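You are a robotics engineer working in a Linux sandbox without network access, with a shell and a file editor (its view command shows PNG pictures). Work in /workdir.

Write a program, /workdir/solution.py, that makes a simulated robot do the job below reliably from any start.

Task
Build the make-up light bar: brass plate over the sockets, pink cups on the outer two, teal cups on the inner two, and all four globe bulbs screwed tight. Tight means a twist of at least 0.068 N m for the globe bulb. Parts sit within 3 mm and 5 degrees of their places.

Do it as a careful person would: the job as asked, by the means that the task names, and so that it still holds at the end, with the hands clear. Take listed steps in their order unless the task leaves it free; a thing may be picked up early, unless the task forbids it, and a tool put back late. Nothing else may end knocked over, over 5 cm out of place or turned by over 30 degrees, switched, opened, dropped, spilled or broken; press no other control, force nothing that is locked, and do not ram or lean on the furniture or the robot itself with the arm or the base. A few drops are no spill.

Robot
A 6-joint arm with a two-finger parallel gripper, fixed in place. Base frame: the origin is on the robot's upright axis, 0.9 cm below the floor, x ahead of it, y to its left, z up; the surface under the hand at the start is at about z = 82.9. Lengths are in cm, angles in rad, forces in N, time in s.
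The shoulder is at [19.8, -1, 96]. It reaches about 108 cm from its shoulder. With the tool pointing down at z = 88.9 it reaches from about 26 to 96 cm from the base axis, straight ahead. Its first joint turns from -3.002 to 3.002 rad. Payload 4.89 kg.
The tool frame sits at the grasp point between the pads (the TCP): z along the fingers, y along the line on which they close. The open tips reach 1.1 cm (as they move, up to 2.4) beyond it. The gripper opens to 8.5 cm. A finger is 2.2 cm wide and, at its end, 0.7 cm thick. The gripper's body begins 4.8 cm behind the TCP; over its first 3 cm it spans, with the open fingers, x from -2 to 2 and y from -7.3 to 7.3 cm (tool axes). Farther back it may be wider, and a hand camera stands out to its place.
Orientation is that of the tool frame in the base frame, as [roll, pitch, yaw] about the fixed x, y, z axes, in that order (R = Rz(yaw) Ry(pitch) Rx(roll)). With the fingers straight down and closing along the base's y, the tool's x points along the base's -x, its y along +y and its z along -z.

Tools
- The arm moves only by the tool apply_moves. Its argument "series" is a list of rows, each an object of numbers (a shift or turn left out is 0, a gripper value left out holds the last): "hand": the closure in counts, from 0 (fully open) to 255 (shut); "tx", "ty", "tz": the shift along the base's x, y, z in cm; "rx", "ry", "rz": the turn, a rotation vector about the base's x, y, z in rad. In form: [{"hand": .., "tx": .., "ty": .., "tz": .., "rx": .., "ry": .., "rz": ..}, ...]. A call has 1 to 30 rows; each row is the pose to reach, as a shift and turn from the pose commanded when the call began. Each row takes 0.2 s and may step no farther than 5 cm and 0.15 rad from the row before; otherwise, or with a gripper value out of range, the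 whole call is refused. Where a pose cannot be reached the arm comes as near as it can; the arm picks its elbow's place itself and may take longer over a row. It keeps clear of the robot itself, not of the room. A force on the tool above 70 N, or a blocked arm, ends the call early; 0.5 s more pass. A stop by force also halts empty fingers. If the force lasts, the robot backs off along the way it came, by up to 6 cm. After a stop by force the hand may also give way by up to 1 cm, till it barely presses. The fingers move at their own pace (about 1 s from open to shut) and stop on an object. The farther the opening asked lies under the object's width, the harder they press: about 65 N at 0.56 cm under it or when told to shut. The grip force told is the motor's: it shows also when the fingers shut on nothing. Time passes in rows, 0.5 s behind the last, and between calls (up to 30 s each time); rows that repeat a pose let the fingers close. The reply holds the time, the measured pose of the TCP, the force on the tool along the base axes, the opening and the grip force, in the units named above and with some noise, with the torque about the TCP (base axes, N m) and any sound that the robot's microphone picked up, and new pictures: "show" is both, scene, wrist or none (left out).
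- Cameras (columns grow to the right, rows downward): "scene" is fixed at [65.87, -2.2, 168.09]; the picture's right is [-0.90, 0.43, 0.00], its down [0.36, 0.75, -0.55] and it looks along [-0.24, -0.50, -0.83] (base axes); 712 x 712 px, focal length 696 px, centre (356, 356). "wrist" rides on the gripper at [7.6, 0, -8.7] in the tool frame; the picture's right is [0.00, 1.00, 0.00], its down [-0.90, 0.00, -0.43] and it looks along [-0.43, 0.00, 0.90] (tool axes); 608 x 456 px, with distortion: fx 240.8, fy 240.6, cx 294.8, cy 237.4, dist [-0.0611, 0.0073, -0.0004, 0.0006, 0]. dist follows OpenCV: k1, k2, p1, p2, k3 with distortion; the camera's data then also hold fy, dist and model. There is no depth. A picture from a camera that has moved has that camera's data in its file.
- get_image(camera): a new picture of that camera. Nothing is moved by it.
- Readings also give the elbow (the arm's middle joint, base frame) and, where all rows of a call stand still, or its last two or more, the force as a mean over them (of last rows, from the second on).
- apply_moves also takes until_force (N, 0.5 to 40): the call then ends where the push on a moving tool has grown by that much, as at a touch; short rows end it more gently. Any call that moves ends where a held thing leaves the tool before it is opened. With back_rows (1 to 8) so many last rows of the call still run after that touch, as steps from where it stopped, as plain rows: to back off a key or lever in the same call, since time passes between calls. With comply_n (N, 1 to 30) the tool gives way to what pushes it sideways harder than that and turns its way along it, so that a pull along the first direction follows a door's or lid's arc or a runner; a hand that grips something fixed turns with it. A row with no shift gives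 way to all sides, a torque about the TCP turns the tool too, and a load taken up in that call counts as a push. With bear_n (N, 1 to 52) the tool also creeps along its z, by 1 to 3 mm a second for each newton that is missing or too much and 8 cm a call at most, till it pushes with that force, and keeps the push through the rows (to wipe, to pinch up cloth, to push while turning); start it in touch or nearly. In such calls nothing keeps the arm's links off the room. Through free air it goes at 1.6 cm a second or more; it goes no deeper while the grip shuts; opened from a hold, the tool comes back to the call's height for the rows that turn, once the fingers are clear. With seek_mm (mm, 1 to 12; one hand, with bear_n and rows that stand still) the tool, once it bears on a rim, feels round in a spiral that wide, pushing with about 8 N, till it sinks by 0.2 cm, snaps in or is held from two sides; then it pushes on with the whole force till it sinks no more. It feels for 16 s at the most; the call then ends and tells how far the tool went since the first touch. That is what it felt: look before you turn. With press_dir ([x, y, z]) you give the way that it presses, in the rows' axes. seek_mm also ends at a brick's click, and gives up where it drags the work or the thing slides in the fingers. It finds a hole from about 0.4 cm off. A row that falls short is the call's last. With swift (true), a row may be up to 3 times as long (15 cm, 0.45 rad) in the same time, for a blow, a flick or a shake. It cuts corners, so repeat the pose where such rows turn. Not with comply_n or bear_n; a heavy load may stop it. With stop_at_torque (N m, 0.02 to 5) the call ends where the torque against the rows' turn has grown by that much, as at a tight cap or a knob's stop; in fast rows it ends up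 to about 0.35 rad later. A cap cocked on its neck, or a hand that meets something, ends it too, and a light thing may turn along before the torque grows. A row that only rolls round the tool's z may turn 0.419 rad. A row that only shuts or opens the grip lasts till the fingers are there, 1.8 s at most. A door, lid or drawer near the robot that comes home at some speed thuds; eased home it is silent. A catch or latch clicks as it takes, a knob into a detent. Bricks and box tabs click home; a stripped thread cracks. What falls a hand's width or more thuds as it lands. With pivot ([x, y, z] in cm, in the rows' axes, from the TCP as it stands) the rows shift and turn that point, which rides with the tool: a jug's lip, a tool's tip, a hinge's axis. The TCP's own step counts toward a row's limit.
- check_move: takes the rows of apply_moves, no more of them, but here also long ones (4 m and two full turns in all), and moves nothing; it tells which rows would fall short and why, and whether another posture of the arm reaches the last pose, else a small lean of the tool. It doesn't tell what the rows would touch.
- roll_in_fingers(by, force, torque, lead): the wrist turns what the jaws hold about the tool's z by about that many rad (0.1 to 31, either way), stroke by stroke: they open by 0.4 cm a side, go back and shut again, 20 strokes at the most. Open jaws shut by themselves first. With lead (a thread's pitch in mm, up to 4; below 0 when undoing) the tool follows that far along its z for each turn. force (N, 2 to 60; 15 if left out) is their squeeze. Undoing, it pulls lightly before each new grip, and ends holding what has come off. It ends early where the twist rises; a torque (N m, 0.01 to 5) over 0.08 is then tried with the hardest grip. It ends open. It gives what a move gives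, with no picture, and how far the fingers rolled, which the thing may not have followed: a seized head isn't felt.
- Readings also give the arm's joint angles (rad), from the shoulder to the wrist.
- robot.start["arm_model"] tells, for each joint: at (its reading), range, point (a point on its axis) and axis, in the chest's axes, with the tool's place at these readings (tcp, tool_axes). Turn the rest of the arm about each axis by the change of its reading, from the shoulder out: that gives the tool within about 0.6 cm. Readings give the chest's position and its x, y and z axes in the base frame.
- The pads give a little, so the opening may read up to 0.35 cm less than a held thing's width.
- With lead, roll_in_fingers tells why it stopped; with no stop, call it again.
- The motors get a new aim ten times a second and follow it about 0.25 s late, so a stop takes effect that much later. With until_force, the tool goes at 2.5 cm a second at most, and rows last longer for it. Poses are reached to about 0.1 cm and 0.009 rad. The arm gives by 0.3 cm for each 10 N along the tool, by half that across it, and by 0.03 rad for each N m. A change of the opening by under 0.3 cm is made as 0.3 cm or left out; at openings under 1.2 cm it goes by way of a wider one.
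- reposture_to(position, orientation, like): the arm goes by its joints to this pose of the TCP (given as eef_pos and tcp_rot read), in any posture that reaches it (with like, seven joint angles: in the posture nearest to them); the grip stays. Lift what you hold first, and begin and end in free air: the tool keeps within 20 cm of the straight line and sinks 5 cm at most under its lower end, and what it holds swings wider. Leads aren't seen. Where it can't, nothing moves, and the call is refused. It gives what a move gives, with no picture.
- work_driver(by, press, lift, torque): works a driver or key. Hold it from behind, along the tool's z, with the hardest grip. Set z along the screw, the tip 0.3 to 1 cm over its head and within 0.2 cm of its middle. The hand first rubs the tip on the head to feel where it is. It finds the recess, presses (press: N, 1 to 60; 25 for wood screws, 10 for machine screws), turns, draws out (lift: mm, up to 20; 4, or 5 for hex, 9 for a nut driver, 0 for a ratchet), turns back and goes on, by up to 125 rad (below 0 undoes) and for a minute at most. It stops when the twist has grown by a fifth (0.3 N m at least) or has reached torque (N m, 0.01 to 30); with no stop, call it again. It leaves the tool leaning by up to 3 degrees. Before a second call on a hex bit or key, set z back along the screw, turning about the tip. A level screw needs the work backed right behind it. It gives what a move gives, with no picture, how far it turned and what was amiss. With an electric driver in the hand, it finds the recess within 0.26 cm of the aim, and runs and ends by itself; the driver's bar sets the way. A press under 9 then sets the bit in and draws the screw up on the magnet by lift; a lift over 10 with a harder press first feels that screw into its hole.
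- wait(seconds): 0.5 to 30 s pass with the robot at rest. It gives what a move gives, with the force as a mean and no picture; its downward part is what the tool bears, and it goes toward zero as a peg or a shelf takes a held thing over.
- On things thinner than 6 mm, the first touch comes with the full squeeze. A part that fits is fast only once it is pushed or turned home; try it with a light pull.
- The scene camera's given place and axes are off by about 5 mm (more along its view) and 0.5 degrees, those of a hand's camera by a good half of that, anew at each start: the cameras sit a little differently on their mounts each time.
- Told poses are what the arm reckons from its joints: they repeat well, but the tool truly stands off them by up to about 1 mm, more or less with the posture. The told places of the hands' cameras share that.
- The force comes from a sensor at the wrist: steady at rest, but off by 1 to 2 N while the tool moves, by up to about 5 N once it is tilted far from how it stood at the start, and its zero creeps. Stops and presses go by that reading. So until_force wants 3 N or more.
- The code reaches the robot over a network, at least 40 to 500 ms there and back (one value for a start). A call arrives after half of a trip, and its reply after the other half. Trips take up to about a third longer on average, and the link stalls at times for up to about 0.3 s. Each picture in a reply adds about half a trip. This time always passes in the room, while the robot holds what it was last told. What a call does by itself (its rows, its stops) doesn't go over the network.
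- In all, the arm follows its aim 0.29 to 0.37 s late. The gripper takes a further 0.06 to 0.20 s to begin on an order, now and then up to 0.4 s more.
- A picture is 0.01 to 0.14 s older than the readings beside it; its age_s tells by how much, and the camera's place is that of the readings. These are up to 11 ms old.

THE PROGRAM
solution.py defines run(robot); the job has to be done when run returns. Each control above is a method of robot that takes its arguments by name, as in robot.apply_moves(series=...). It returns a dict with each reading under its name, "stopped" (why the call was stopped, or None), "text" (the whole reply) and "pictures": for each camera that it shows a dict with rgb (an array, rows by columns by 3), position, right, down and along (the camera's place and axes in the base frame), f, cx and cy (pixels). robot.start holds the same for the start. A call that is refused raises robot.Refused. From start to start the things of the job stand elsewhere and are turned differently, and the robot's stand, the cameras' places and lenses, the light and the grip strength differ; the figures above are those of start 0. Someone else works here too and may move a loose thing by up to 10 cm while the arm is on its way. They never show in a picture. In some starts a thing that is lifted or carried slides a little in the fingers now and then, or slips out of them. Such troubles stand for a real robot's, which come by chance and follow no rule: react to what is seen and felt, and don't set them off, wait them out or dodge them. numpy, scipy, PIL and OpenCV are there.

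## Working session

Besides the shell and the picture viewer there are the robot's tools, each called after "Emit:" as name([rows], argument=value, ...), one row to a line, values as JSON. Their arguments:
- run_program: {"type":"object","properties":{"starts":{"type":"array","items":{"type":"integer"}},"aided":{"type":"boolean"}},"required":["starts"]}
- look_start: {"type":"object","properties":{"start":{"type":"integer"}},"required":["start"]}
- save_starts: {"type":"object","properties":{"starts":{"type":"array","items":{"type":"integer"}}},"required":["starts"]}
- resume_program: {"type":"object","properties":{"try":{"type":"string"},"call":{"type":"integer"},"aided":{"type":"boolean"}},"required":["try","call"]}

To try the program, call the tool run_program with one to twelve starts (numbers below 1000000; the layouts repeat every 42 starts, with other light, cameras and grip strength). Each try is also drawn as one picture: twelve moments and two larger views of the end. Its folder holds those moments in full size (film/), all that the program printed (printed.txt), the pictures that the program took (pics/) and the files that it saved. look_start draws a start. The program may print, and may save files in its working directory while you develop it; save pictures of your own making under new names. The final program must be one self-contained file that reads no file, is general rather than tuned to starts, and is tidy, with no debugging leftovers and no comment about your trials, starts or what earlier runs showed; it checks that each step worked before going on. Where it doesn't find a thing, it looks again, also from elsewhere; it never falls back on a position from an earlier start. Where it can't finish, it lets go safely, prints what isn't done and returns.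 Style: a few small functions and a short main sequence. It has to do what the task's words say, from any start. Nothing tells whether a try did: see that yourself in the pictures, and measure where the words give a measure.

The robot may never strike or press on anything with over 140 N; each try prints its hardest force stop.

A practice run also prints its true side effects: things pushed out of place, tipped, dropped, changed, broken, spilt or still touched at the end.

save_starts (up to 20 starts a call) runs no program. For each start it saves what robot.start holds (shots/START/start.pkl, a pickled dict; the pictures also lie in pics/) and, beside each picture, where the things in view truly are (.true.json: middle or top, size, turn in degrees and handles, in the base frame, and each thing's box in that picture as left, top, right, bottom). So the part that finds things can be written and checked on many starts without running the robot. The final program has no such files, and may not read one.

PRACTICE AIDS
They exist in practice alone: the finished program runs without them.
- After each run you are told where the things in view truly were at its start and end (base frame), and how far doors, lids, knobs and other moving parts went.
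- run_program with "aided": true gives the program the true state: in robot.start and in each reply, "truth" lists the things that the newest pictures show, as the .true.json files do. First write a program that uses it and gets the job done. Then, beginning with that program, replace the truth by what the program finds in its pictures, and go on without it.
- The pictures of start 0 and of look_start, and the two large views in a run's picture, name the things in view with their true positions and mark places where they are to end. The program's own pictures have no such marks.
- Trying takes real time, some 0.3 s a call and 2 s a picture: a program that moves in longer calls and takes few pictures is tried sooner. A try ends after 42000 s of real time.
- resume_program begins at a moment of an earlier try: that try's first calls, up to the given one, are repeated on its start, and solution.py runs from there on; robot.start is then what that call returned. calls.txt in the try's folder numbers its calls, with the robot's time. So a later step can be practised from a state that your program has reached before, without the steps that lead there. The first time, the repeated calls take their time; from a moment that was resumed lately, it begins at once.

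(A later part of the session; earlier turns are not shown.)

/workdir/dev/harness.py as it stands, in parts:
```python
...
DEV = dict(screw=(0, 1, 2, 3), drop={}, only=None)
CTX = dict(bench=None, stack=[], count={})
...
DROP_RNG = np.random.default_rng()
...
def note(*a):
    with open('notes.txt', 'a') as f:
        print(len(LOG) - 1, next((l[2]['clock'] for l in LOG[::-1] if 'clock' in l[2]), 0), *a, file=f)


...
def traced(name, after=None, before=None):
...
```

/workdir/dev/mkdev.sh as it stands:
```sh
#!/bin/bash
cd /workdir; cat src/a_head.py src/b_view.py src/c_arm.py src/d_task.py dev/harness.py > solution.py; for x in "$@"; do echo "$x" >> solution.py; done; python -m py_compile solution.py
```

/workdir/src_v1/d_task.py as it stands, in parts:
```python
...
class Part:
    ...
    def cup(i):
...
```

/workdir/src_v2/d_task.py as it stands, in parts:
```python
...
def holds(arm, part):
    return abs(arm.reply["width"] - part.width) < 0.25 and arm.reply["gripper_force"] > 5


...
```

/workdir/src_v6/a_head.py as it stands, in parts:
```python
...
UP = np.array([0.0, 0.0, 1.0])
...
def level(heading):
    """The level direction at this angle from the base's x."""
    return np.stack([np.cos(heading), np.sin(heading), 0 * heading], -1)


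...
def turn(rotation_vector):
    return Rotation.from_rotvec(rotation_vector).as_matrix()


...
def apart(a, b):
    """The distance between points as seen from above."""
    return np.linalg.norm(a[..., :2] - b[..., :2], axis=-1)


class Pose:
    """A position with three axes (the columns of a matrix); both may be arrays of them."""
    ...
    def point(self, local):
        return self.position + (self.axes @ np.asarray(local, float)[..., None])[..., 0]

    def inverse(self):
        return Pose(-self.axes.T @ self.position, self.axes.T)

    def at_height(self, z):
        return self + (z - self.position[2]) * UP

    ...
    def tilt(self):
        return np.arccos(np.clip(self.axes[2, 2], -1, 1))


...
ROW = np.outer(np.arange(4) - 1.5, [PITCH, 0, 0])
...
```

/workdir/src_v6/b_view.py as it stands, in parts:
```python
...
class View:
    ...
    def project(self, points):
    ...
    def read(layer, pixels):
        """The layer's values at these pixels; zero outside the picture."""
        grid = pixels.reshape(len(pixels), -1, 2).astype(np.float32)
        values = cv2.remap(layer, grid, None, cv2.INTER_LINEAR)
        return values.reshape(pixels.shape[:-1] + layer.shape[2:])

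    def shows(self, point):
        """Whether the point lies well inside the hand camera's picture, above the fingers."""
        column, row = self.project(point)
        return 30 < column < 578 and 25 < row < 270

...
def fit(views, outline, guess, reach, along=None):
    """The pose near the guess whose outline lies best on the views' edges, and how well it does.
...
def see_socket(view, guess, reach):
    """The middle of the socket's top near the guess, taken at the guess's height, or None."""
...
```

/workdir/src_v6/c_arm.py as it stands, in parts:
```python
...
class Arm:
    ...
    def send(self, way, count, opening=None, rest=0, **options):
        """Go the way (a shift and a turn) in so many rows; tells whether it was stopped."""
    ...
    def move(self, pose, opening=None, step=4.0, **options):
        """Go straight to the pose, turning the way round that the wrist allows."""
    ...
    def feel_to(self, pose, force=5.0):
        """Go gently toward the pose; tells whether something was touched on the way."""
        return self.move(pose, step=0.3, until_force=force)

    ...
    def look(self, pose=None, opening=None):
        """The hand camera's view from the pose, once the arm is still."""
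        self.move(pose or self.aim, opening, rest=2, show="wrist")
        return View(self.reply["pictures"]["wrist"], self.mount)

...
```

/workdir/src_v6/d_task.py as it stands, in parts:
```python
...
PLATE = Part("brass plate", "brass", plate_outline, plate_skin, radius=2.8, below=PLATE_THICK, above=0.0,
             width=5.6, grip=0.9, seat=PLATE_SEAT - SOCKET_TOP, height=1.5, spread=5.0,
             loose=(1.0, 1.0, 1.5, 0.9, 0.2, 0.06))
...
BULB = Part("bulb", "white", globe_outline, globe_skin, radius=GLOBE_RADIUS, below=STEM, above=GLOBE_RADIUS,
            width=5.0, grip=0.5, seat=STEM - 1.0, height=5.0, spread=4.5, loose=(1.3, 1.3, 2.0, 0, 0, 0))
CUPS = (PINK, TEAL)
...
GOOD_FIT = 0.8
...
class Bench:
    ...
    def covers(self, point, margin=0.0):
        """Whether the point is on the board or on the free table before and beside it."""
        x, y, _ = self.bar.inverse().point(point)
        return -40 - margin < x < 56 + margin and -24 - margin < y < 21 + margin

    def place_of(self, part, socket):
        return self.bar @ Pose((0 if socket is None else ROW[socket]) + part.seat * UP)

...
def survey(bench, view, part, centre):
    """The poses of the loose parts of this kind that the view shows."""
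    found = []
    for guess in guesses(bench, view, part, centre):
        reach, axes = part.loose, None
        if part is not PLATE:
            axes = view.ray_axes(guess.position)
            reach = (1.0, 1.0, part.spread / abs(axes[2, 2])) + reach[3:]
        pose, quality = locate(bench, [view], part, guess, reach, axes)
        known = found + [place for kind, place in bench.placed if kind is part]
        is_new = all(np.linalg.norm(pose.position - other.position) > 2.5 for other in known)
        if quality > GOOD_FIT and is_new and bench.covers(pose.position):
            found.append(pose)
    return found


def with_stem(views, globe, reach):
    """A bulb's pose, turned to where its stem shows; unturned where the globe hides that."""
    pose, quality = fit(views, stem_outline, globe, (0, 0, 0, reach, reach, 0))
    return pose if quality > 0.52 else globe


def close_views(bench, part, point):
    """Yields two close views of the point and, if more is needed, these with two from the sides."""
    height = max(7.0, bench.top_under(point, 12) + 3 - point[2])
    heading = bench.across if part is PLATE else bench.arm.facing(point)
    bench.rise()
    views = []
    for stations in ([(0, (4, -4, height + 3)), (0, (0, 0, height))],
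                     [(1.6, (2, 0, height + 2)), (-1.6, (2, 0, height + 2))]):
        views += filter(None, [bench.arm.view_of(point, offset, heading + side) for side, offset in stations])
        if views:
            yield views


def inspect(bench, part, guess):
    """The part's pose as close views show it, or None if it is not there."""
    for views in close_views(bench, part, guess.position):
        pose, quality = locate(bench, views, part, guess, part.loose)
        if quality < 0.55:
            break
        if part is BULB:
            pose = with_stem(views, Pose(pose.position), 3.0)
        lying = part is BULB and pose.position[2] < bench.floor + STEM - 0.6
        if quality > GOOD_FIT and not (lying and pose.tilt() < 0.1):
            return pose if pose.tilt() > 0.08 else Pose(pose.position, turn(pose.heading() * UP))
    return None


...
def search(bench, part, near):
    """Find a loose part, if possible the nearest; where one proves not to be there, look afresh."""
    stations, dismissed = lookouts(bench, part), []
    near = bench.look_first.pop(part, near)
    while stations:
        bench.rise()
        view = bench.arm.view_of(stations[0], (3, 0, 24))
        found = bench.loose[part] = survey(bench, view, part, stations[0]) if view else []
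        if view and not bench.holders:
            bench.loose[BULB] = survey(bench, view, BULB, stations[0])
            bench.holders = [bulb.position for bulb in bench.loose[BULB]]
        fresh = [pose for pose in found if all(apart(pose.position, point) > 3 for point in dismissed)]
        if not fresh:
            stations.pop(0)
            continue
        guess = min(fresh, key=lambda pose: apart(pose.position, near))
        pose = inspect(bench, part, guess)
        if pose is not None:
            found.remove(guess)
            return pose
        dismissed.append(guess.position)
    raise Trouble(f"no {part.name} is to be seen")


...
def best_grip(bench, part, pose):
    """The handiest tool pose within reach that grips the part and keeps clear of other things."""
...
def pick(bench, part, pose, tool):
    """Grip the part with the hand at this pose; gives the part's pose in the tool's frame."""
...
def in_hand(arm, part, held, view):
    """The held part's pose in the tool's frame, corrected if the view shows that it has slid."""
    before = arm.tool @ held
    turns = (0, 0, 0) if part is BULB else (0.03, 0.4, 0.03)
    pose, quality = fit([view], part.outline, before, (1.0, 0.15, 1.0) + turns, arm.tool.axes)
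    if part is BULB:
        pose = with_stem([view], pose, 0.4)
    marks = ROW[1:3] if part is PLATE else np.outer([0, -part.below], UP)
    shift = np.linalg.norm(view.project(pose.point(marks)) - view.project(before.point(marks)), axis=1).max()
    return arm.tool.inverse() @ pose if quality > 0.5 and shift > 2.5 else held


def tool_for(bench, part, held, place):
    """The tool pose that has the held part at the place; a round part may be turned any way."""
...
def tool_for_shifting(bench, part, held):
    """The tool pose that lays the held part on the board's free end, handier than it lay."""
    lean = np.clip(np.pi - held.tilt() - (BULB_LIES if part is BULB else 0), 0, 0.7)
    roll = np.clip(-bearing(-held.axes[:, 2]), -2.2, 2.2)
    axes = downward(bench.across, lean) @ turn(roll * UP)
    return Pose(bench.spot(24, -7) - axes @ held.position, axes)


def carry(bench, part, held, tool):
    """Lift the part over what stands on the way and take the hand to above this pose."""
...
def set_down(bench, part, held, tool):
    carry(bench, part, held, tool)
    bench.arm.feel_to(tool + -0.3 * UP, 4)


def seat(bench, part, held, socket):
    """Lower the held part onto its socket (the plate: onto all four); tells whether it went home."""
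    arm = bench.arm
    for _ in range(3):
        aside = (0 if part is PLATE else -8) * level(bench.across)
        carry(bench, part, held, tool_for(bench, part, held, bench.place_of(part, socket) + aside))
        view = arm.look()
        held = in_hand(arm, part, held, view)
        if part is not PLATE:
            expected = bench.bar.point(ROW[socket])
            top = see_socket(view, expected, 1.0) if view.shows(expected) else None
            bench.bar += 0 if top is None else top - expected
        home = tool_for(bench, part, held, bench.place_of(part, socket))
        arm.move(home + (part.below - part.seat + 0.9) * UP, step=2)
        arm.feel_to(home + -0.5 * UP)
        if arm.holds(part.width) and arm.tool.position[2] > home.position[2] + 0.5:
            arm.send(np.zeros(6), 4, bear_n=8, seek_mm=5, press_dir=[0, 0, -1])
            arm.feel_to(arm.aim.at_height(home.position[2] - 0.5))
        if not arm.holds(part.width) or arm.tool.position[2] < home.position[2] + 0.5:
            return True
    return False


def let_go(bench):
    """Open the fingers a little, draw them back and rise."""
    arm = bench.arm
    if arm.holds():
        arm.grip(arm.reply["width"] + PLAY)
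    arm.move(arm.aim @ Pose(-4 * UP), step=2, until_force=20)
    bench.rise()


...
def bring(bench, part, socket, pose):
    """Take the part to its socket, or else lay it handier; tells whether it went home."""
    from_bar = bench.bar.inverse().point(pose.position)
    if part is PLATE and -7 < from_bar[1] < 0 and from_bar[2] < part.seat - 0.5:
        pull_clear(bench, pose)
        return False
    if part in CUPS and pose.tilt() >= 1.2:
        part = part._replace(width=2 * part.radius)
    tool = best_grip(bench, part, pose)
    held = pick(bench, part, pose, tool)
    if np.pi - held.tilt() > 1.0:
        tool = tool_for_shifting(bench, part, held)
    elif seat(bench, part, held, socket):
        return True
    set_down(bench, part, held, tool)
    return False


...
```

```bash
cd /workdir && python - <<'E'
p='src/d_task.py'; s=open(p).read()
def rep(a,b):
    global s
    assert s.count(a)==1,(s.count(a),a)
    s=s.replace(a,b)

rep('''    def place_of(self, part, socket):
''','''    def is_loose(self, part, pose):
        """Whether a part seen at this pose is another than those that are on the bar."""
        return all(apart(pose.position, place.position) > 2.5 for kind, place in self.placed if kind is part)

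    def place_of(self, part, socket):
''')
rep('''        known = found + [place for kind, place in bench.placed if kind is part]
        is_new = all(np.linalg.norm(pose.position - other.position) > 2.5 for other in known)
        if quality > GOOD_FIT and is_new and bench.covers(pose.position):
''','''        is_new = all(np.linalg.norm(pose.position - other.position) > 2.5 for other in found)
        if quality > GOOD_FIT and is_new and bench.covers(pose.position) and bench.is_loose(part, pose):
''')
rep('''        if pose is not None:
            found.remove(guess)
''','''        if pose is not None and bench.is_loose(part, pose):
            found.remove(guess)
''')
rep('''def close_views(bench, part, point):
''','''def with_skirt(views, cup, quality):
    """A leaning cup's pose and fit; as its shadow may pass for its skirt, leans to all sides are tried."""
    leans = turn(0.3 * level(np.arange(6) * np.pi / 3))
    fits = [fit(views, cup_outline, Pose(cup.position, axes), (0.3, 0.3, 0.3, 0.15, 0.15, 0)) for axes in leans]
    return max(fits + [(cup, quality)], key=lambda option: option[1])


def close_views(bench, part, point):
''')
rep('''            pose = with_stem(views, Pose(pose.position), 3.0)
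''','''            pose = with_stem(views, Pose(pose.position), 3.0)
        elif part in CUPS and 0.08 < pose.tilt() < 0.7:
            pose, quality = with_skirt(views, pose, quality)
''')
rep('''    turns = (0, 0, 0) if part is BULB else (0.03, 0.4, 0.03)
    pose, quality = fit([view], part.outline, before, (1.0, 0.15, 1.0) + turns, arm.tool.axes)
''','''    reach = (1.5, 0.15, 1.5, 0, 0, 0) if part is BULB else (1.0, 0.15, 1.0, 0.03, 0.4, 0.03)
    pose, quality = fit([view], part.outline, before, reach, arm.tool.axes)
''')
rep('''    shift = np.linalg.norm(view.project(pose.point(marks)) - view.project(before.point(marks)), axis=1).max()
    return arm.tool.inverse() @ pose if quality > 0.5 and shift > 2.5 else held
''','''    pixels = np.linalg.norm(view.project(pose.point(marks)) - view.project(before.point(marks)), axis=1).max()
    has_slid = pixels > 2.5 or np.linalg.norm(pose.position - before.position) > 0.25
    return arm.tool.inverse() @ pose if quality > 0.5 and has_slid else held
''')
a=s.index('def seat(bench'); b=s.index('def let_go(bench')
s=s[:a]+'''def line_up(bench, part, held, socket):
    """Carry the part to beside its socket and look at both; gives how it is held by then."""
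    aside = (0 if part is PLATE else -8) * level(bench.across)
    carry(bench, part, held, tool_for(bench, part, held, bench.place_of(part, socket) + aside))
    view = bench.arm.look()
    if part is not PLATE:
        expected = bench.bar.point(ROW[socket])
        top = see_socket(view, expected, 1.0) if view.shows(expected) else None
        bench.bar += 0 if top is None else top - expected
    return in_hand(bench.arm, part, held, view)


def is_home(arm, part, held, place):
    """Whether the held part has come down to its place; a bulb is looked at, as it would fall from a rim."""
    if part is not BULB:
        return (arm.tool @ held).position[2] < place.position[2] + 0.5
    view = arm.look()
    globe = (arm.tool @ in_hand(arm, part, held, view)).position
    return abs(globe[2] - place.position[2]) < 0.45 and apart(globe, place.position) < 0.9


def seat(bench, part, held, socket):
    """Lower the held part onto its socket (the plate: onto all four) or take it back; tells if it went home."""
    arm, origin = bench.arm, bench.arm.tool @ held
    for attempt in range(4):
        held = line_up(bench, part, held, socket)
        place = bench.place_of(part, socket)
        home = tool_for(bench, part, held, place)
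        arm.move(home + (part.below - part.seat + 0.9) * UP, step=2)
        arm.feel_to(home + -0.5 * UP)
        if attempt > 0 and arm.holds(part.width) and arm.tool.position[2] > home.position[2] + 0.5:
            arm.send(np.zeros(6), 4, bear_n=8, seek_mm=5, press_dir=[0, 0, -1])
            arm.feel_to(arm.aim.at_height(home.position[2] - 0.5))
        if not arm.holds(part.width) or is_home(arm, part, held, place):
            return True
    set_down(bench, part, held, origin @ held.inverse())
    return False


'''+s[b:]
rep('''    tool = best_grip(bench, part, pose)
    held = pick(bench, part, pose, tool)
    if np.pi - held.tilt() > 1.0:
        tool = tool_for_shifting(bench, part, held)
    elif seat(bench, part, held, socket):
        return True
    set_down(bench, part, held, tool)
    return False
''','''    held = pick(bench, part, pose, best_grip(bench, part, pose))
    if np.pi - held.tilt() < 1.0:
        return seat(bench, part, held, socket)
    set_down(bench, part, held, tool_for_shifting(bench, part, held))
    return False
''')
open(p,'w').write(s)
E
diff src/d_task.py src_v6/d_task.py | head -5; awk 'length>120' src/*.py; cat dev/e_miss.py | head -12; cat dev/n.sh dev/stats.py
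```

```text
103,106d102
<     def is_loose(self, part, pose):
<         """Whether a part seen at this pose is another than those that are on the bar."""
<         return all(apart(pose.position, place.position) > 2.5 for kind, place in self.placed if kind is part)
< 
@experiment
def run(robot):
    b = resumed(robot, [0.077, 0.087, -0.03, 0.005, -0.003, 0.004], [45.0, -30.89, 86.72], -133.8); arm = b.arm
    def state(tag):
        v = arm.look()
        t = min((t for t in newest_truth() if 'globe' in t['name']), key=lambda t: np.linalg.norm(np.array(t['centre']) - arm.tool.position))
        note(tag, 'tool', kit(arm.tool.position), 'bulb', kit(t['centre']), t['tilt'], 'in tool', arm.tool.inverse().point(t['centre']), arm.reply['width'], arm.reply['gripper_force'], arm.reply['contact_force'])
        return v
    v = state('first')
    held = arm.tool.inverse() @ Pose(np.array([53.7, -33.3, 92.0]) + 1.45 * UP)
    for off in ((0, 0), (0, .45), (.45, 0), (0, -.45), (0, .65), (.65, 0), (0, -.65), (0, .9), (0, -.9)):
        arm.move(tool_for(b, BULB, held, b.place_of(BULB, 2) + (-8 * level(b.across) + 2.3 * UP)), step=2)
#!/bin/bash
# n.sh run pattern count
grep -E "${2:-.}" /workdir/runs/$1/notes.txt | grep -vE "TROUBLE in (install|seat|carry dropped)" | sed "s/array//;s/  */ /g;s/('[a-z]*', //g;s/\[ /[/g" | cut -c1-${W:-140} | head -${3:-30}
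import sys,glob,re,collections,numpy as np
D=collections.defaultdict(list)
for f in sum([glob.glob(f'/workdir/runs/{r}_*/notes.txt') for r in sys.argv[1:]],[]):
    part=None;phase=None
    for l in open(f):
        m=re.search(r'== install (\w+)',l)
        if m: part=m[1]; phase='loose'
        if ' seated ' in l:
            phase='sits'; v=re.search(r'seated \[([^\]]*)\]',l)[1].split(); D[part,'seat dz'].append(float(v[2]))
        if ' tight ' in l:
            phase='tight'; D['bulb','torque'].append(float(l.split(',')[-1].strip(' ]\n')))
        m=re.search(r'inspect q ([\d.]+) \[([^\]]*)\] tilt ([\d.]+)',l)
        if m:
            D[part,phase+' q'].append(float(m[1]))
            if phase!='loose':
                p=list(map(float,m[2].split())); D[part,phase+' z'].append(p[2]); D[part,phase+' tilt'].append(float(m[3])); D[part,phase+' y'].append(p[1]-9)
        m=re.search(r'in_hand q ([\d.]+)',l)
        if m: D[part,'in_hand q'].append(float(m[1]))
        m=re.search(r'picked ([\d.]+) ([\d.]+)',l)
        if m: D[part,'width'].append(float(m[1])); D[part,'gripN'].append(float(m[2]))
        m=re.search(r'sightings (\d+)',l)
        if m: D['bar','sightings'].append(int(m[1]))
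for k in sorted(D):
    v=np.sort(D[k]); print(k,len(v),v[:3].round(2).tolist(),round(float(np.median(v)),2),v[-2:].round(2).tolist())
```

```bash
cd /workdir && cat >> dev/harness.py <<'E'


traced('is_home', lambda r, arm, part, held, place: note('  is_home', r, 'believed', (arm.tool @ held).position - place.position))
traced('with_skirt')
_line_up = line_up


def line_up(bench, part, held, socket):
    CTX['stack'].append('seat')
    try:
        held = _line_up(bench, part, held, socket)
    finally:
        CTX['stack'].pop()
    if DROP_RNG.random() < DEV.get('fake', {}).get(part.name[-3:], 0):
        a = DROP_RNG.uniform(0, 2 * np.pi); d = DROP_RNG.uniform(.5, .9) * np.array([np.cos(a), 0, np.sin(a)])
        note('  FAKE', d)
        held = held + d
    return held
E
dev/mkdev.sh "DEV['screw']=(); DEV['fake']={'ate':.5,'cup':.4,'ulb':.7}"
```

```text
(no output)
```

Emit:
run_program(starts=[1036,1030,1037,1005], aided=true)

```text
start 1036: the program ran to its end; ended at 546 s after 312 calls; force stops 0; side effects: none; picture: runs/064_start1036/film.png
truly, at the start (base frame, cm): brass cover plate middle [51.6, -37.1, 83.0], turned -134.0 degrees; fluted socket cup middle [65.8, -3.0, 83.0], turned -125.0 degrees; fluted socket cup middle [72.0, -11.0, 83.2], turned -134.0 degrees; fluted socket cup middle [81.5, -20.1, 83.2], turned -134.0 degrees; fluted socket cup middle [76.7, -15.5, 83.2], turned -134.0 degrees; globe bulb middle [64.6, -36.8, 86.6], turned -134.0 degrees; globe bulb middle [59.0, -42.6, 86.6], turned -134.0 degrees; globe bulb middle [53.5, -48.4, 86.6], turned -134.0 degrees; globe bulb middle [48.0, -54.2, 86.6], turned -134.0 degrees; curling wand switch middle [30.3, -58.0, 85.5], turned to -0.0 degrees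 (shut 0.0, open 50.0); curling wand middle [23.7, -65.5, 82.9], turned -134.0 degrees; lavender oil bottle pump middle [25.7, -79.2, 96.7], slid to -0.0 (shut 0.0, open 1.4); rose face cloth middle [-0.4, -61.6, 81.3], its own corners [[-1.8, -79.0, 81.3], [16.5, -63.6, 81.3], [1.1, -45.0, 81.3], [-17.2, -60.5, 81.3]], 100% lying open; lavender oil bottle middle [26.1, -79.6, 87.7], turned -134.0 degrees; rechargeable cell middle [37.8, -65.3, 81.9], turned -114.0 degrees; diffuser button middle [31.7, -82.9, 83.1], slid to -0.0 (shut 0.0, open 0.3)
truly, at the end (base frame, cm): brass cover plate middle [45.0, -31.0, 84.0], turned -134.0 degrees; fluted socket cup middle [53.8, -21.7, 85.7], turned -145.0 degrees; fluted socket cup middle [42.2, -34.0, 85.7], turned -153.0 degrees; fluted socket cup middle [48.0, -27.9, 85.7], turned -150.0 degrees; fluted socket cup middle [36.3, -40.1, 85.7], turned -157.0 degrees; globe bulb middle [53.9, -21.7, 89.8], turned -140.0 degrees; globe bulb middle [48.0, -27.8, 89.8], turned -125.0 degrees; globe bulb middle [42.1, -34.0, 89.8], turned -118.0 degrees; globe bulb middle [36.2, -40.1, 89.8], turned -118.0 degrees; light bar base middle [45.1, -30.9, 84.5], turned -134.0 degrees; light bar work board middle [58.3, -30.1, 82.7], turned -134.0 degrees; wax heat dial middle [77.2, -30.9, 85.0], turned to 0.0 degrees (shut 0.0, open 140.0); wide middle drawer middle [56.2, -3.2, 70.7], slid to 0.0 (shut 0.0, open 24.0); wax warmer middle [83.5, -36.9, 84.8], turned -134.0 degrees; nail lamp button middle [67.4, -58.2, 91.9], slid to -0.0 (shut 0.0, open 0.3); roller heater switch middle [89.5, -21.9, 83.8], turned to -0.0 degrees (shut 0.0, open 50.0)
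truly, parts that move: curling wand switch turns from 0 (shut) to 50 (open) degrees: -0 at the start, -0 to -0 on the way, -0 at the end; lavender oil bottle pump slides from 0 (shut) to 14 (open) mm: -0 at the start, -0 to -0 on the way, -0 at the end; diffuser button slides from 0 (shut) to 3 (open) mm: -0 at the start, -0 to -0 on the way, -0 at the end; sprung minus contact slides from 0 (shut) to 4 (open) mm: -0 at the start, -0 to -0 on the way, -0 at the end; nail lamp button slides from 0 (shut) to 3 (open) mm: -0 at the start, -0 to -0 on the way, -0 at the end; wax heat dial turns from 0 (shut) to 140 (open) degrees: 0 at the start, 0 to 0 on the way, 0 at the end; roller drawer slides from 0 (shut) to 240 (open) mm: 0 at the start, 0 to 0 on the way, 0 at the end; wide middle drawer slides from 0 (shut) to 240 (open) mm: 0 at the start, 0 to 0 on the way, 0 at the end
The light bar is built.

start 1030: the program ran to its end; ended at 536 s after 288 calls; force stops 1, the hardest at 70 N; side effects: none; picture: runs/064_start1030/film.png
truly, at the start (base frame, cm): brass cover plate middle [30.6, -61.4, 83.4], turned -180.0 degrees; fluted socket cup middle [65.9, -47.4, 83.2], turned 47.0 degrees; fluted socket cup middle [63.6, -57.9, 83.7], turned -180.0 degrees; fluted socket cup middle [63.7, -71.1, 83.7], turned -180.0 degrees; fluted socket cup middle [63.7, -64.5, 83.7], turned -180.0 degrees; globe bulb middle [39.9, -70.5, 87.0], turned -180.0 degrees; globe bulb middle [31.9, -70.5, 87.0], turned -180.0 degrees; globe bulb middle [23.9, -70.6, 87.0], turned -180.0 degrees; globe bulb middle [15.9, -70.6, 87.0], turned -180.0 degrees
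truly, at the end (base frame, cm): brass cover plate middle [30.6, -52.4, 84.4], turned -180.0 degrees; fluted socket cup middle [43.4, -52.4, 86.2], turned 30.0 degrees; fluted socket cup middle [26.3, -52.4, 86.2], turned 142.0 degrees; fluted socket cup middle [34.8, -52.4, 86.2], turned 151.0 degrees; fluted socket cup middle [17.8, -52.5, 86.2], turned 144.0 degrees; globe bulb middle [43.3, -52.3, 90.2], turned 161.0 degrees; globe bulb middle [34.8, -52.3, 90.2], turned 171.0 degrees; globe bulb middle [26.3, -52.4, 90.2], turned -178.0 degrees; globe bulb middle [17.8, -52.5, 90.2], turned -179.0 degrees; light bar base middle [30.6, -52.4, 85.0], turned -180.0 degrees; light bar work board middle [40.4, -61.4, 83.2], turned -180.0 degrees; wax heat dial middle [52.9, -75.4, 85.5], turned to 0.0 degrees (shut 0.0, open 140.0); wax warmer middle [53.0, -84.2, 85.2], turned -180.0 degrees; nail lamp button middle [26.5, -87.4, 92.4], slid to -0.0 (shut 0.0, open 0.3); roller heater switch middle [67.9, -78.1, 84.3], turned to -0.0 degrees (shut 0.0, open 50.0); hair dryer middle [76.9, -66.1, 85.1], turned -180.0 degrees
truly, parts that move: nail lamp button slides from 0 (shut) to 3 (open) mm: -0 at the start, -0 to -0 on the way, -0 at the end; wax heat dial turns from 0 (shut) to 140 (open) degrees: 0 at the start, 0 to 0 on the way, 0 at the end; curling wand switch turns from 0 (shut) to 50 (open) degrees: -0 at the start, -0 to -0 on the way, -0 at the end; roller heater switch turns from 0 (shut) to 50 (open) degrees: -0 at the start, -0 to -0 on the way, -0 at the end; hair dryer switch turns from 0 (shut) to 50 (open) degrees: -0 at the start, -0 to -0 on the way, -0 at the end; roller heater lid turns from 0 (shut) to 95 (open) degrees: -0 at the start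, -0 to -0 on the way, -0 at the end; sprung minus contact slides from 0 (shut) to 4 (open) mm: -0 at the start, -0 to -0 on the way, -0 at the end
The light bar is built.

start 1037: the program ran to its end; ended at 770 s after 425 calls; force stops 0; side effects: none; picture: runs/064_start1037/film.png
truly, at the start (base frame, cm): brass cover plate middle [32.3, -60.0, 83.0], turned 177.0 degrees; fluted socket cup middle [72.8, -53.0, 82.1], turned 18.0 degrees; fluted socket cup middle [65.4, -58.4, 83.3], turned 177.0 degrees; fluted socket cup middle [64.7, -71.6, 83.3], turned 177.0 degrees; fluted socket cup middle [65.1, -65.0, 83.3], turned 177.0 degrees; globe bulb middle [41.0, -69.7, 86.6], turned 177.0 degrees; globe bulb middle [33.0, -69.3, 86.6], turned 177.0 degrees; globe bulb middle [25.0, -68.9, 86.6], turned 177.0 degrees; globe bulb middle [17.0, -68.5, 86.6], turned 177.0 degrees
truly, at the end (base frame, cm): brass cover plate middle [32.8, -50.9, 84.0], turned 177.0 degrees; fluted socket cup middle [45.6, -51.7, 85.8], turned -38.0 degrees; fluted socket cup middle [28.6, -50.9, 85.8], turned 140.0 degrees; fluted socket cup middle [37.0, -51.2, 85.8], turned 147.0 degrees; fluted socket cup middle [20.0, -50.4, 85.8], turned 147.0 degrees; globe bulb middle [45.5, -51.7, 89.8], turned 154.0 degrees; globe bulb middle [37.1, -51.2, 89.8], turned -67.0 degrees; globe bulb middle [28.6, -50.8, 89.8], turned 176.0 degrees; globe bulb middle [20.1, -50.4, 89.8], turned 173.0 degrees; light bar base middle [32.8, -51.0, 84.6], turned 177.0 degrees; light bar work board middle [42.0, -60.5, 82.8], turned 177.0 degrees; wax heat dial middle [53.7, -75.4, 85.1], turned to 0.0 degrees (shut 0.0, open 140.0); wax warmer middle [53.3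, -84.2, 84.8], turned 177.0 degrees; nail lamp button middle [26.6, -85.8, 92.0], slid to -0.0 (shut 0.0, open 0.3); roller heater switch middle [68.6, -78.9, 83.9], turned to -0.0 degrees (shut 0.0, open 50.0); hair dryer middle [78.2, -67.5, 84.7], turned 177.0 degrees
truly, parts that move: nail lamp button slides from 0 (shut) to 3 (open) mm: -0 at the start, -0 to -0 on the way, -0 at the end; wax heat dial turns from 0 (shut) to 140 (open) degrees: 0 at the start, 0 to 0 on the way, 0 at the end; curling wand switch turns from 0 (shut) to 50 (open) degrees: -0 at the start, -0 to -0 on the way, -0 at the end; roller heater switch turns from 0 (shut) to 50 (open) degrees: -0 at the start, -0 to -0 on the way, -0 at the end; hair dryer switch turns from 0 (shut) to 50 (open) degrees: -0 at the start, -0 to -0 on the way, -0 at the end; roller heater lid turns from 0 (shut) to 95 (open) degrees: -0 at the start, -0 to -0 on the way, -0 at the end; cleaner start button slides from 0 (shut) to 3 (open) mm: -0 at the start, -0 to -0 on the way, -0 at the end; sprung minus contact slides from 0 (shut) to 4 (open) mm: -0 at the start, -0 to -0 on the way, -0 at the end
The light bar is built.

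start 1005: the program ran to its end; ended at 670 s after 406 calls; force stops 0; side effects: none; picture: runs/064_start1005/film.png
truly, at the start (base frame, cm): brass cover plate middle [68.9, 13.9, 83.2], turned -95.0 degrees; fluted socket cup middle [55.6, 53.3, 82.3], turned -136.0 degrees; fluted socket cup middle [68.3, 47.1, 83.5], turned -95.0 degrees; fluted socket cup middle [81.5, 46.0, 83.5], turned -95.0 degrees; fluted socket cup middle [74.9, 46.5, 83.5], turned -95.0 degrees; globe bulb middle [78.8, 22.3, 86.8], turned -95.0 degrees; globe bulb middle [78.1, 14.4, 86.8], turned -95.0 degrees; globe bulb middle [77.5, 6.4, 86.8], turned -95.0 degrees; globe bulb middle [76.8, -1.6, 86.8], turned -95.0 degrees; light bar base middle [59.9, 14.7, 84.8], turned -95.0 degrees
truly, at the end (base frame, cm): brass cover plate middle [60.0, 14.7, 84.2], turned -95.0 degrees; fluted socket cup middle [60.9, 27.4, 86.0], turned 179.0 degrees; fluted socket cup middle [59.6, 10.4, 86.0], turned -124.0 degrees; fluted socket cup middle [60.3, 18.9, 86.0], turned -125.0 degrees; fluted socket cup middle [58.9, 2.0, 86.0], turned -115.0 degrees; globe bulb middle [61.0, 27.4, 90.0], turned -109.0 degrees; globe bulb middle [60.3, 18.9, 90.0], turned 42.0 degrees; globe bulb middle [59.6, 10.4, 90.0], turned -92.0 degrees; globe bulb middle [58.9, 2.0, 90.0], turned -89.0 degrees; light bar base middle [60.0, 14.7, 84.8], turned -95.0 degrees; light bar work board middle [69.7, 23.6, 83.0], turned -95.0 degrees; wax heat dial middle [84.9, 34.9, 85.3], turned to 0.0 degrees (shut 0.0, open 140.0); wax warmer middle [93.6, 34.2, 85.0], turned -95.0 degrees; nail lamp button middle [94.4, 7.5, 92.2], slid to -0.0 (shut 0.0, open 0.3); roller heater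 switch middle [88.8, 49.6, 84.1], turned to -0.0 degrees (shut 0.0, open 50.0); hair dryer middle [77.7, 59.5, 84.8], turned -95.0 degrees
truly, parts that move: nail lamp button slides from 0 (shut) to 3 (open) mm: -0 at the start, -0 to -0 on the way, -0 at the end; wax heat dial turns from 0 (shut) to 140 (open) degrees: 0 at the start, 0 to 0 on the way, 0 at the end; curling wand switch turns from 0 (shut) to 50 (open) degrees: -0 at the start, -0 to -0 on the way, -0 at the end; roller heater switch turns from 0 (shut) to 50 (open) degrees: -0 at the start, -0 to -0 on the way, -0 at the end; hair dryer switch turns from 0 (shut) to 50 (open) degrees: -0 at the start, -0 to -0 on the way, -0 at the end; roller heater lid turns from 0 (shut) to 95 (open) degrees: -0 at the start, -0 to -0 on the way, -0 at the end; cleaner start button slides from 0 (shut) to 3 (open) mm: -0 at the start, -0 to -0 on the way, -0 at the end; sprung minus contact slides from 0 (shut) to 4 (open) mm: -0 at the start, -0 to -0 on the way, -0 at the end
The light bar is built.
```

```bash
cd /workdir && for s in 1030 1036; do echo "--- $s"; W=130 dev/n.sh 064_start$s "== install|FAKE|is_home|STOP|SLID|SETDOWN|TROUBLE|BUMP|SOUND|sits -> False" 70; done
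```

```text
--- 1030
19 32.9 == install brass plate None
55 73.8 is_home True believed [0.01 -0.02 -0.06]
56 74.8 STOP stopped in row 1: the force on the tool passed its limit at 70 N (the readings are from af [0.04 8.99 3.28]
67 85.5 == install pink cup 0
95 142.3 is_home True believed [-0.02 -0.02 0.1 ]
105 152.6 == install pink cup 3
136 204.4 FAKE [0.33 0. 0.56]
138 208.9 is_home False believed [-0.03 0.11 1.33]
143 214.6 SLID [-0.29 0.02 -0.64] [-0.01 -0.01 -0.01]
145 220.3 is_home True believed [0.03 -0.01 0.09]
155 231.3 == install teal cup 1
179 268.7 is_home True believed [-0.02 0. 0.04]
189 279.4 == install teal cup 2
210 311.2 FAKE [-0.81 0. -0.2 ]
212 315.2 is_home False believed [0. -0.05 2.49]
217 320.9 SLID [0.91 0.03 0.08] [0.01 0.01 -0.01]
219 326.3 is_home True believed [-0. 0.05 0.15]
229 337.0 == install bulb 0
267 374.6 is_home True believed [0. 0.01 0.13]
277 385.8 == install bulb 1
307 416.4 FAKE [-0.21 0. 0.51]
312 423.0 SLID [0.17 0.03 -0.52] [-0.02 0.35 0.01]
312 423.0 is_home True believed [-0.04 -0.03 -0.16]
322 434.2 == install bulb 2
352 464.6 FAKE [-0.52 0. -0.68]
357 470.3 SLID [0.43 0.01 0.77] [-0. -0. -0.]
357 470.3 is_home True believed [-0.03 -0.07 1.11]
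367 481.5 == install bulb 3
397 512.5 FAKE [0.33 0. 0.76]
402 518.9 SLID [-0.37 0.04 -0.78] [0.05 0.39 -0.01]
402 518.9 is_home True believed [-0.03 0.02 -0.5 ]
--- 1036
19 30.2 == install brass plate None
54 68.5 is_home True believed [0.02 -0.02 -0.12]
66 79.8 == install pink cup 0
95 136.6 is_home True believed [0.04 0.01 0.03]
105 146.0 == install pink cup 3
136 194.5 SLID [0.25 0.09 -0.15] [0.03 -0.07 0.03]
138 197.9 is_home False believed [-0.02 0.01 2.4 ]
143 203.0 FAKE [-0.65 0. -0.08]
146 214.8 STOP stopped in row 4: it sank and bears again, or is held from two sides; the commanded pose i [12.64 8.88 6.26]
147 216.0 is_home True believed [0.4 -0.27 0.49]
157 225.6 == install teal cup 1
182 260.2 is_home True believed [0.03 -0.01 -0.1 ]
192 269.5 == install teal cup 2
214 297.2 FAKE [-0.79 0. -0.01]
216 301.1 is_home False believed [0.07 -0.02 2.05]
221 306.2 SLID [0.9 -0.02 -0.1 ] [-0.01 0. 0.02]
221 306.2 FAKE [0.61 0. -0.66]
224 318.7 STOP stopped in row 4: it sank and bears again, or is held from two sides; the commanded pose i [4.25 8.8 5.91]
225 319.8 is_home False believed [-0.43 0.39 0.74]
230 325.0 SLID [-0.61 0.01 0.64] [0. -0. 0.]
232 330.2 is_home True believed [0.01 0.02 0.07]
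242 339.6 == install bulb 0
272 367.9 FAKE [0.45 0. 0.27]
277 373.9 SLID [-0.49 0.01 -0.28] [0. 0. 0.]
277 373.9 is_home True believed [-0. 0.01 -0.11]
287 385.1 == install bulb 1
318 414.4 FAKE [0.65 0. -0.59]
323 419.3 SLID [-0.62 -0. 0.56] [0.01 0.25 -0. ]
323 419.3 is_home False believed [0.05 -0.02 1.49]
329 424.9 SLID [-0.68 0. 0.59] [-0. 0.01 0. ]
329 424.9 FAKE [0.09 0. 0.68]
334 431.0 SLID [-0.02 -0.01 -0.68] [0.12 0.54 -0.03]
334 431.0 is_home True believed [0.04 -0.01 -0.47]
344 441.0 == install bulb 2
375 468.9 FAKE [-0.61 0. 0.07]
380 474.3 SLID [0.58 -0.02 -0.03] [0. 0. -0.]
380 474.3 is_home False believed [0.05 -0.03 1.18]
386 479.9 SLID [0.49 -0.01 -0.01] [0. 0.01 -0. ]
386 479.9 FAKE [0.68 0. 0.53]
391 486.3 SLID [-0.6 0.01 -0.58] [-0.05 0.46 0.02]
391 486.3 is_home True believed [-0.06 0.07 -0.45]
401 496.2 == install bulb 3
431 524.3 FAKE [-0.16 0. 0.53]
436 530.7 SLID [-0.24 0. -0.22] [0. 0. 0.]
436 530.7 is_home True believed [0.08 -0.03 -0.23]
```

```bash
cd /workdir && for s in 1037 1005; do echo "--- $s"; W=110 dev/n.sh 064_start$s "== install|FAKE|is_home|STOP|SETDOWN|TROUBLE|BUMP|SOUND|sits -> False|TRUTH" 90; done
```

```text
--- 1037
19 31.4 == install brass plate None
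53 65.1 FAKE [-0.84 0. -0.26]
55 69.2 is_home False believed [-0.02 0.01 2.59]
60 74.0 FAKE [0.3 0. -0.52]
63 83.3 STOP stopped in row 4: it sank and bears again, or is held from two sides; the commanded pose i [0.07 
64 84.6 is_home True believed [-0.25 0.01 0.46]
76 96.7 == install pink cup 0
103 146.8 is_home True believed [0. -0.03 0.15]
113 156.9 == install pink cup 3
137 198.4 FAKE [-0.43 0. 0.26]
139 202.7 is_home False believed [0.04 -0.03 1.84]
144 208.1 FAKE [0.74 0. -0.42]
147 224.2 STOP stopped in row 4: it sank and bears again, or is held from two sides; the commanded pose i [12.
148 225.5 is_home False believed [0.06 0.72 0.53]
155 236.5 is_home True believed [0.02 0.01 0.13]
165 247.0 == install teal cup 1
189 282.3 is_home True believed [-0.01 -0.05 0.01]
199 292.6 == install teal cup 2
222 328.7 is_home True believed [0.02 -0.05 0.08]
232 339.2 == install bulb 0
265 369.3 FAKE [-0.52 0. 0.5 ]
270 375.1 is_home False believed [0. -0.02 0.72]
276 380.9 FAKE [-0.73 0. -0.19]
279 389.5 STOP stopped in row 4: it sank and bears again, or is held from two sides; the commanded pose i [-12
283 392.2 is_home True believed [-0.05 -0.42 0.56]
293 402.7 == install bulb 1
327 433.1 FAKE [-0.13 0. 0.55]
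332 439.6 is_home True believed [-0.03 -0.06 -0.26]
342 450.4 == install bulb 2
392 492.2 FAKE [0.46 0. -0.31]
397 498.0 is_home True believed [-0.02 0.11 0.47]
414 520.5 sits -> False
414 520.5 == install bulb 2
428 540.6 sits -> False
429 543.1 TRUTH [[9.2, -9.2, 4.3], 0), [9.5, -4.4, 1.9], 67), [-4.3, 9.0, 7.5], 0), [-12.8, 9.0, 7.5], 0)]
489 603.7 SETDOWN [24.01 2.1 2.73] 4.97
492 609.3 == install bulb 2
506 627.2 sits -> False
507 629.7 TRUTH [[9.2, -9.2, 4.3], 0), [24.1, 3.5, 1.9], 67), [-4.3, 9.0, 7.5], 0), [-12.8, 9.0, 7.5], 0)]
545 670.0 is_home False believed [0. -0.02 0.18]
556 682.1 is_home True believed [0.03 -0.01 0.18]
566 693.4 == install bulb 3
627 753.6 is_home True believed [-0.01 -0.01 0.11]
--- 1005
19 28.8 == install brass plate None
55 66.2 is_home True believed [0.02 0.03 -0.15]
67 77.5 == install pink cup 0
92 117.5 FAKE [-0.5 0. -0.46]
94 120.9 is_home False believed [0.01 0.02 2.61]
101 131.2 is_home True believed [-0.03 -0. 0.1 ]
111 140.4 == install pink cup 3
136 182.1 is_home True believed [0.01 -0.04 0.01]
146 191.6 == install teal cup 1
171 226.4 is_home True believed [0.01 0. 0.02]
181 235.6 == install teal cup 2
204 267.5 is_home True believed [0.05 0.01 0.02]
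214 276.7 == install bulb 0
244 304.6 FAKE [-0.62 0. -0.12]
249 309.6 is_home False believed [-0.01 0.05 1.29]
255 315.1 FAKE [0.24 0. 0.7 ]
260 320.9 is_home True believed [0. -0.02 -0.46]
270 330.5 == install bulb 1
300 358.1 FAKE [0.44 0. -0.54]
305 363.5 is_home True believed [-0.1 0.02 0.54]
315 373.5 == install bulb 2
344 400.7 FAKE [0.6 0. -0.16]
349 405.9 is_home False believed [0.04 -0.01 1.02]
355 411.6 FAKE [0.59 0. -0.04]
360 417.5 is_home True believed [-0.13 0.03 0.17]
377 438.8 sits -> False
377 438.8 == install bulb 2
391 457.5 sits -> False
392 459.8 TRUTH [[9.2, -9.2, 4.4], 0), [11.9, -2.8, 2.0], 67), [-4.2, 9.0, 7.6], 0), [-12.7, 9.0, 7.6], 0)]
419 484.4 BUMP [10.71 -3.8 2.87] short [-0.27 -0.17 0.82] lean 0.40 head 52
419 484.4 TROUBLE in pick something is in the way round the bulb
421 487.8 == install bulb 2
435 504.6 sits -> False
436 507.0 TRUTH [[9.2, -9.3, 4.4], 0), [11.9, -2.8, 2.0], 67), [-4.2, 9.0, 7.6], 0), [-12.7, 9.0, 7.6], 0)]
462 537.9 SETDOWN [24. 1.98 2.39] 5.0
465 543.1 == install bulb 2
479 559.1 sits -> False
480 561.6 TRUTH [[9.2, -9.3, 4.4], 0), [24.0, 3.4, 2.0], 67), [-4.2, 9.0, 7.6], 0), [-12.7, 9.0, 7.6], 0)]
516 599.2 is_home True believed [0.01 -0.01 0.15]
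526 609.9 == install bulb 3
556 637.3 FAKE [0.6 0. 0.18]
561 642.7 is_home False believed [0.06 -0.03 0.74]
567 648.2 FAKE [0.03 0. 0.81]
572 654.6 is_home True believed [0.08 0.01 -0.52]
```

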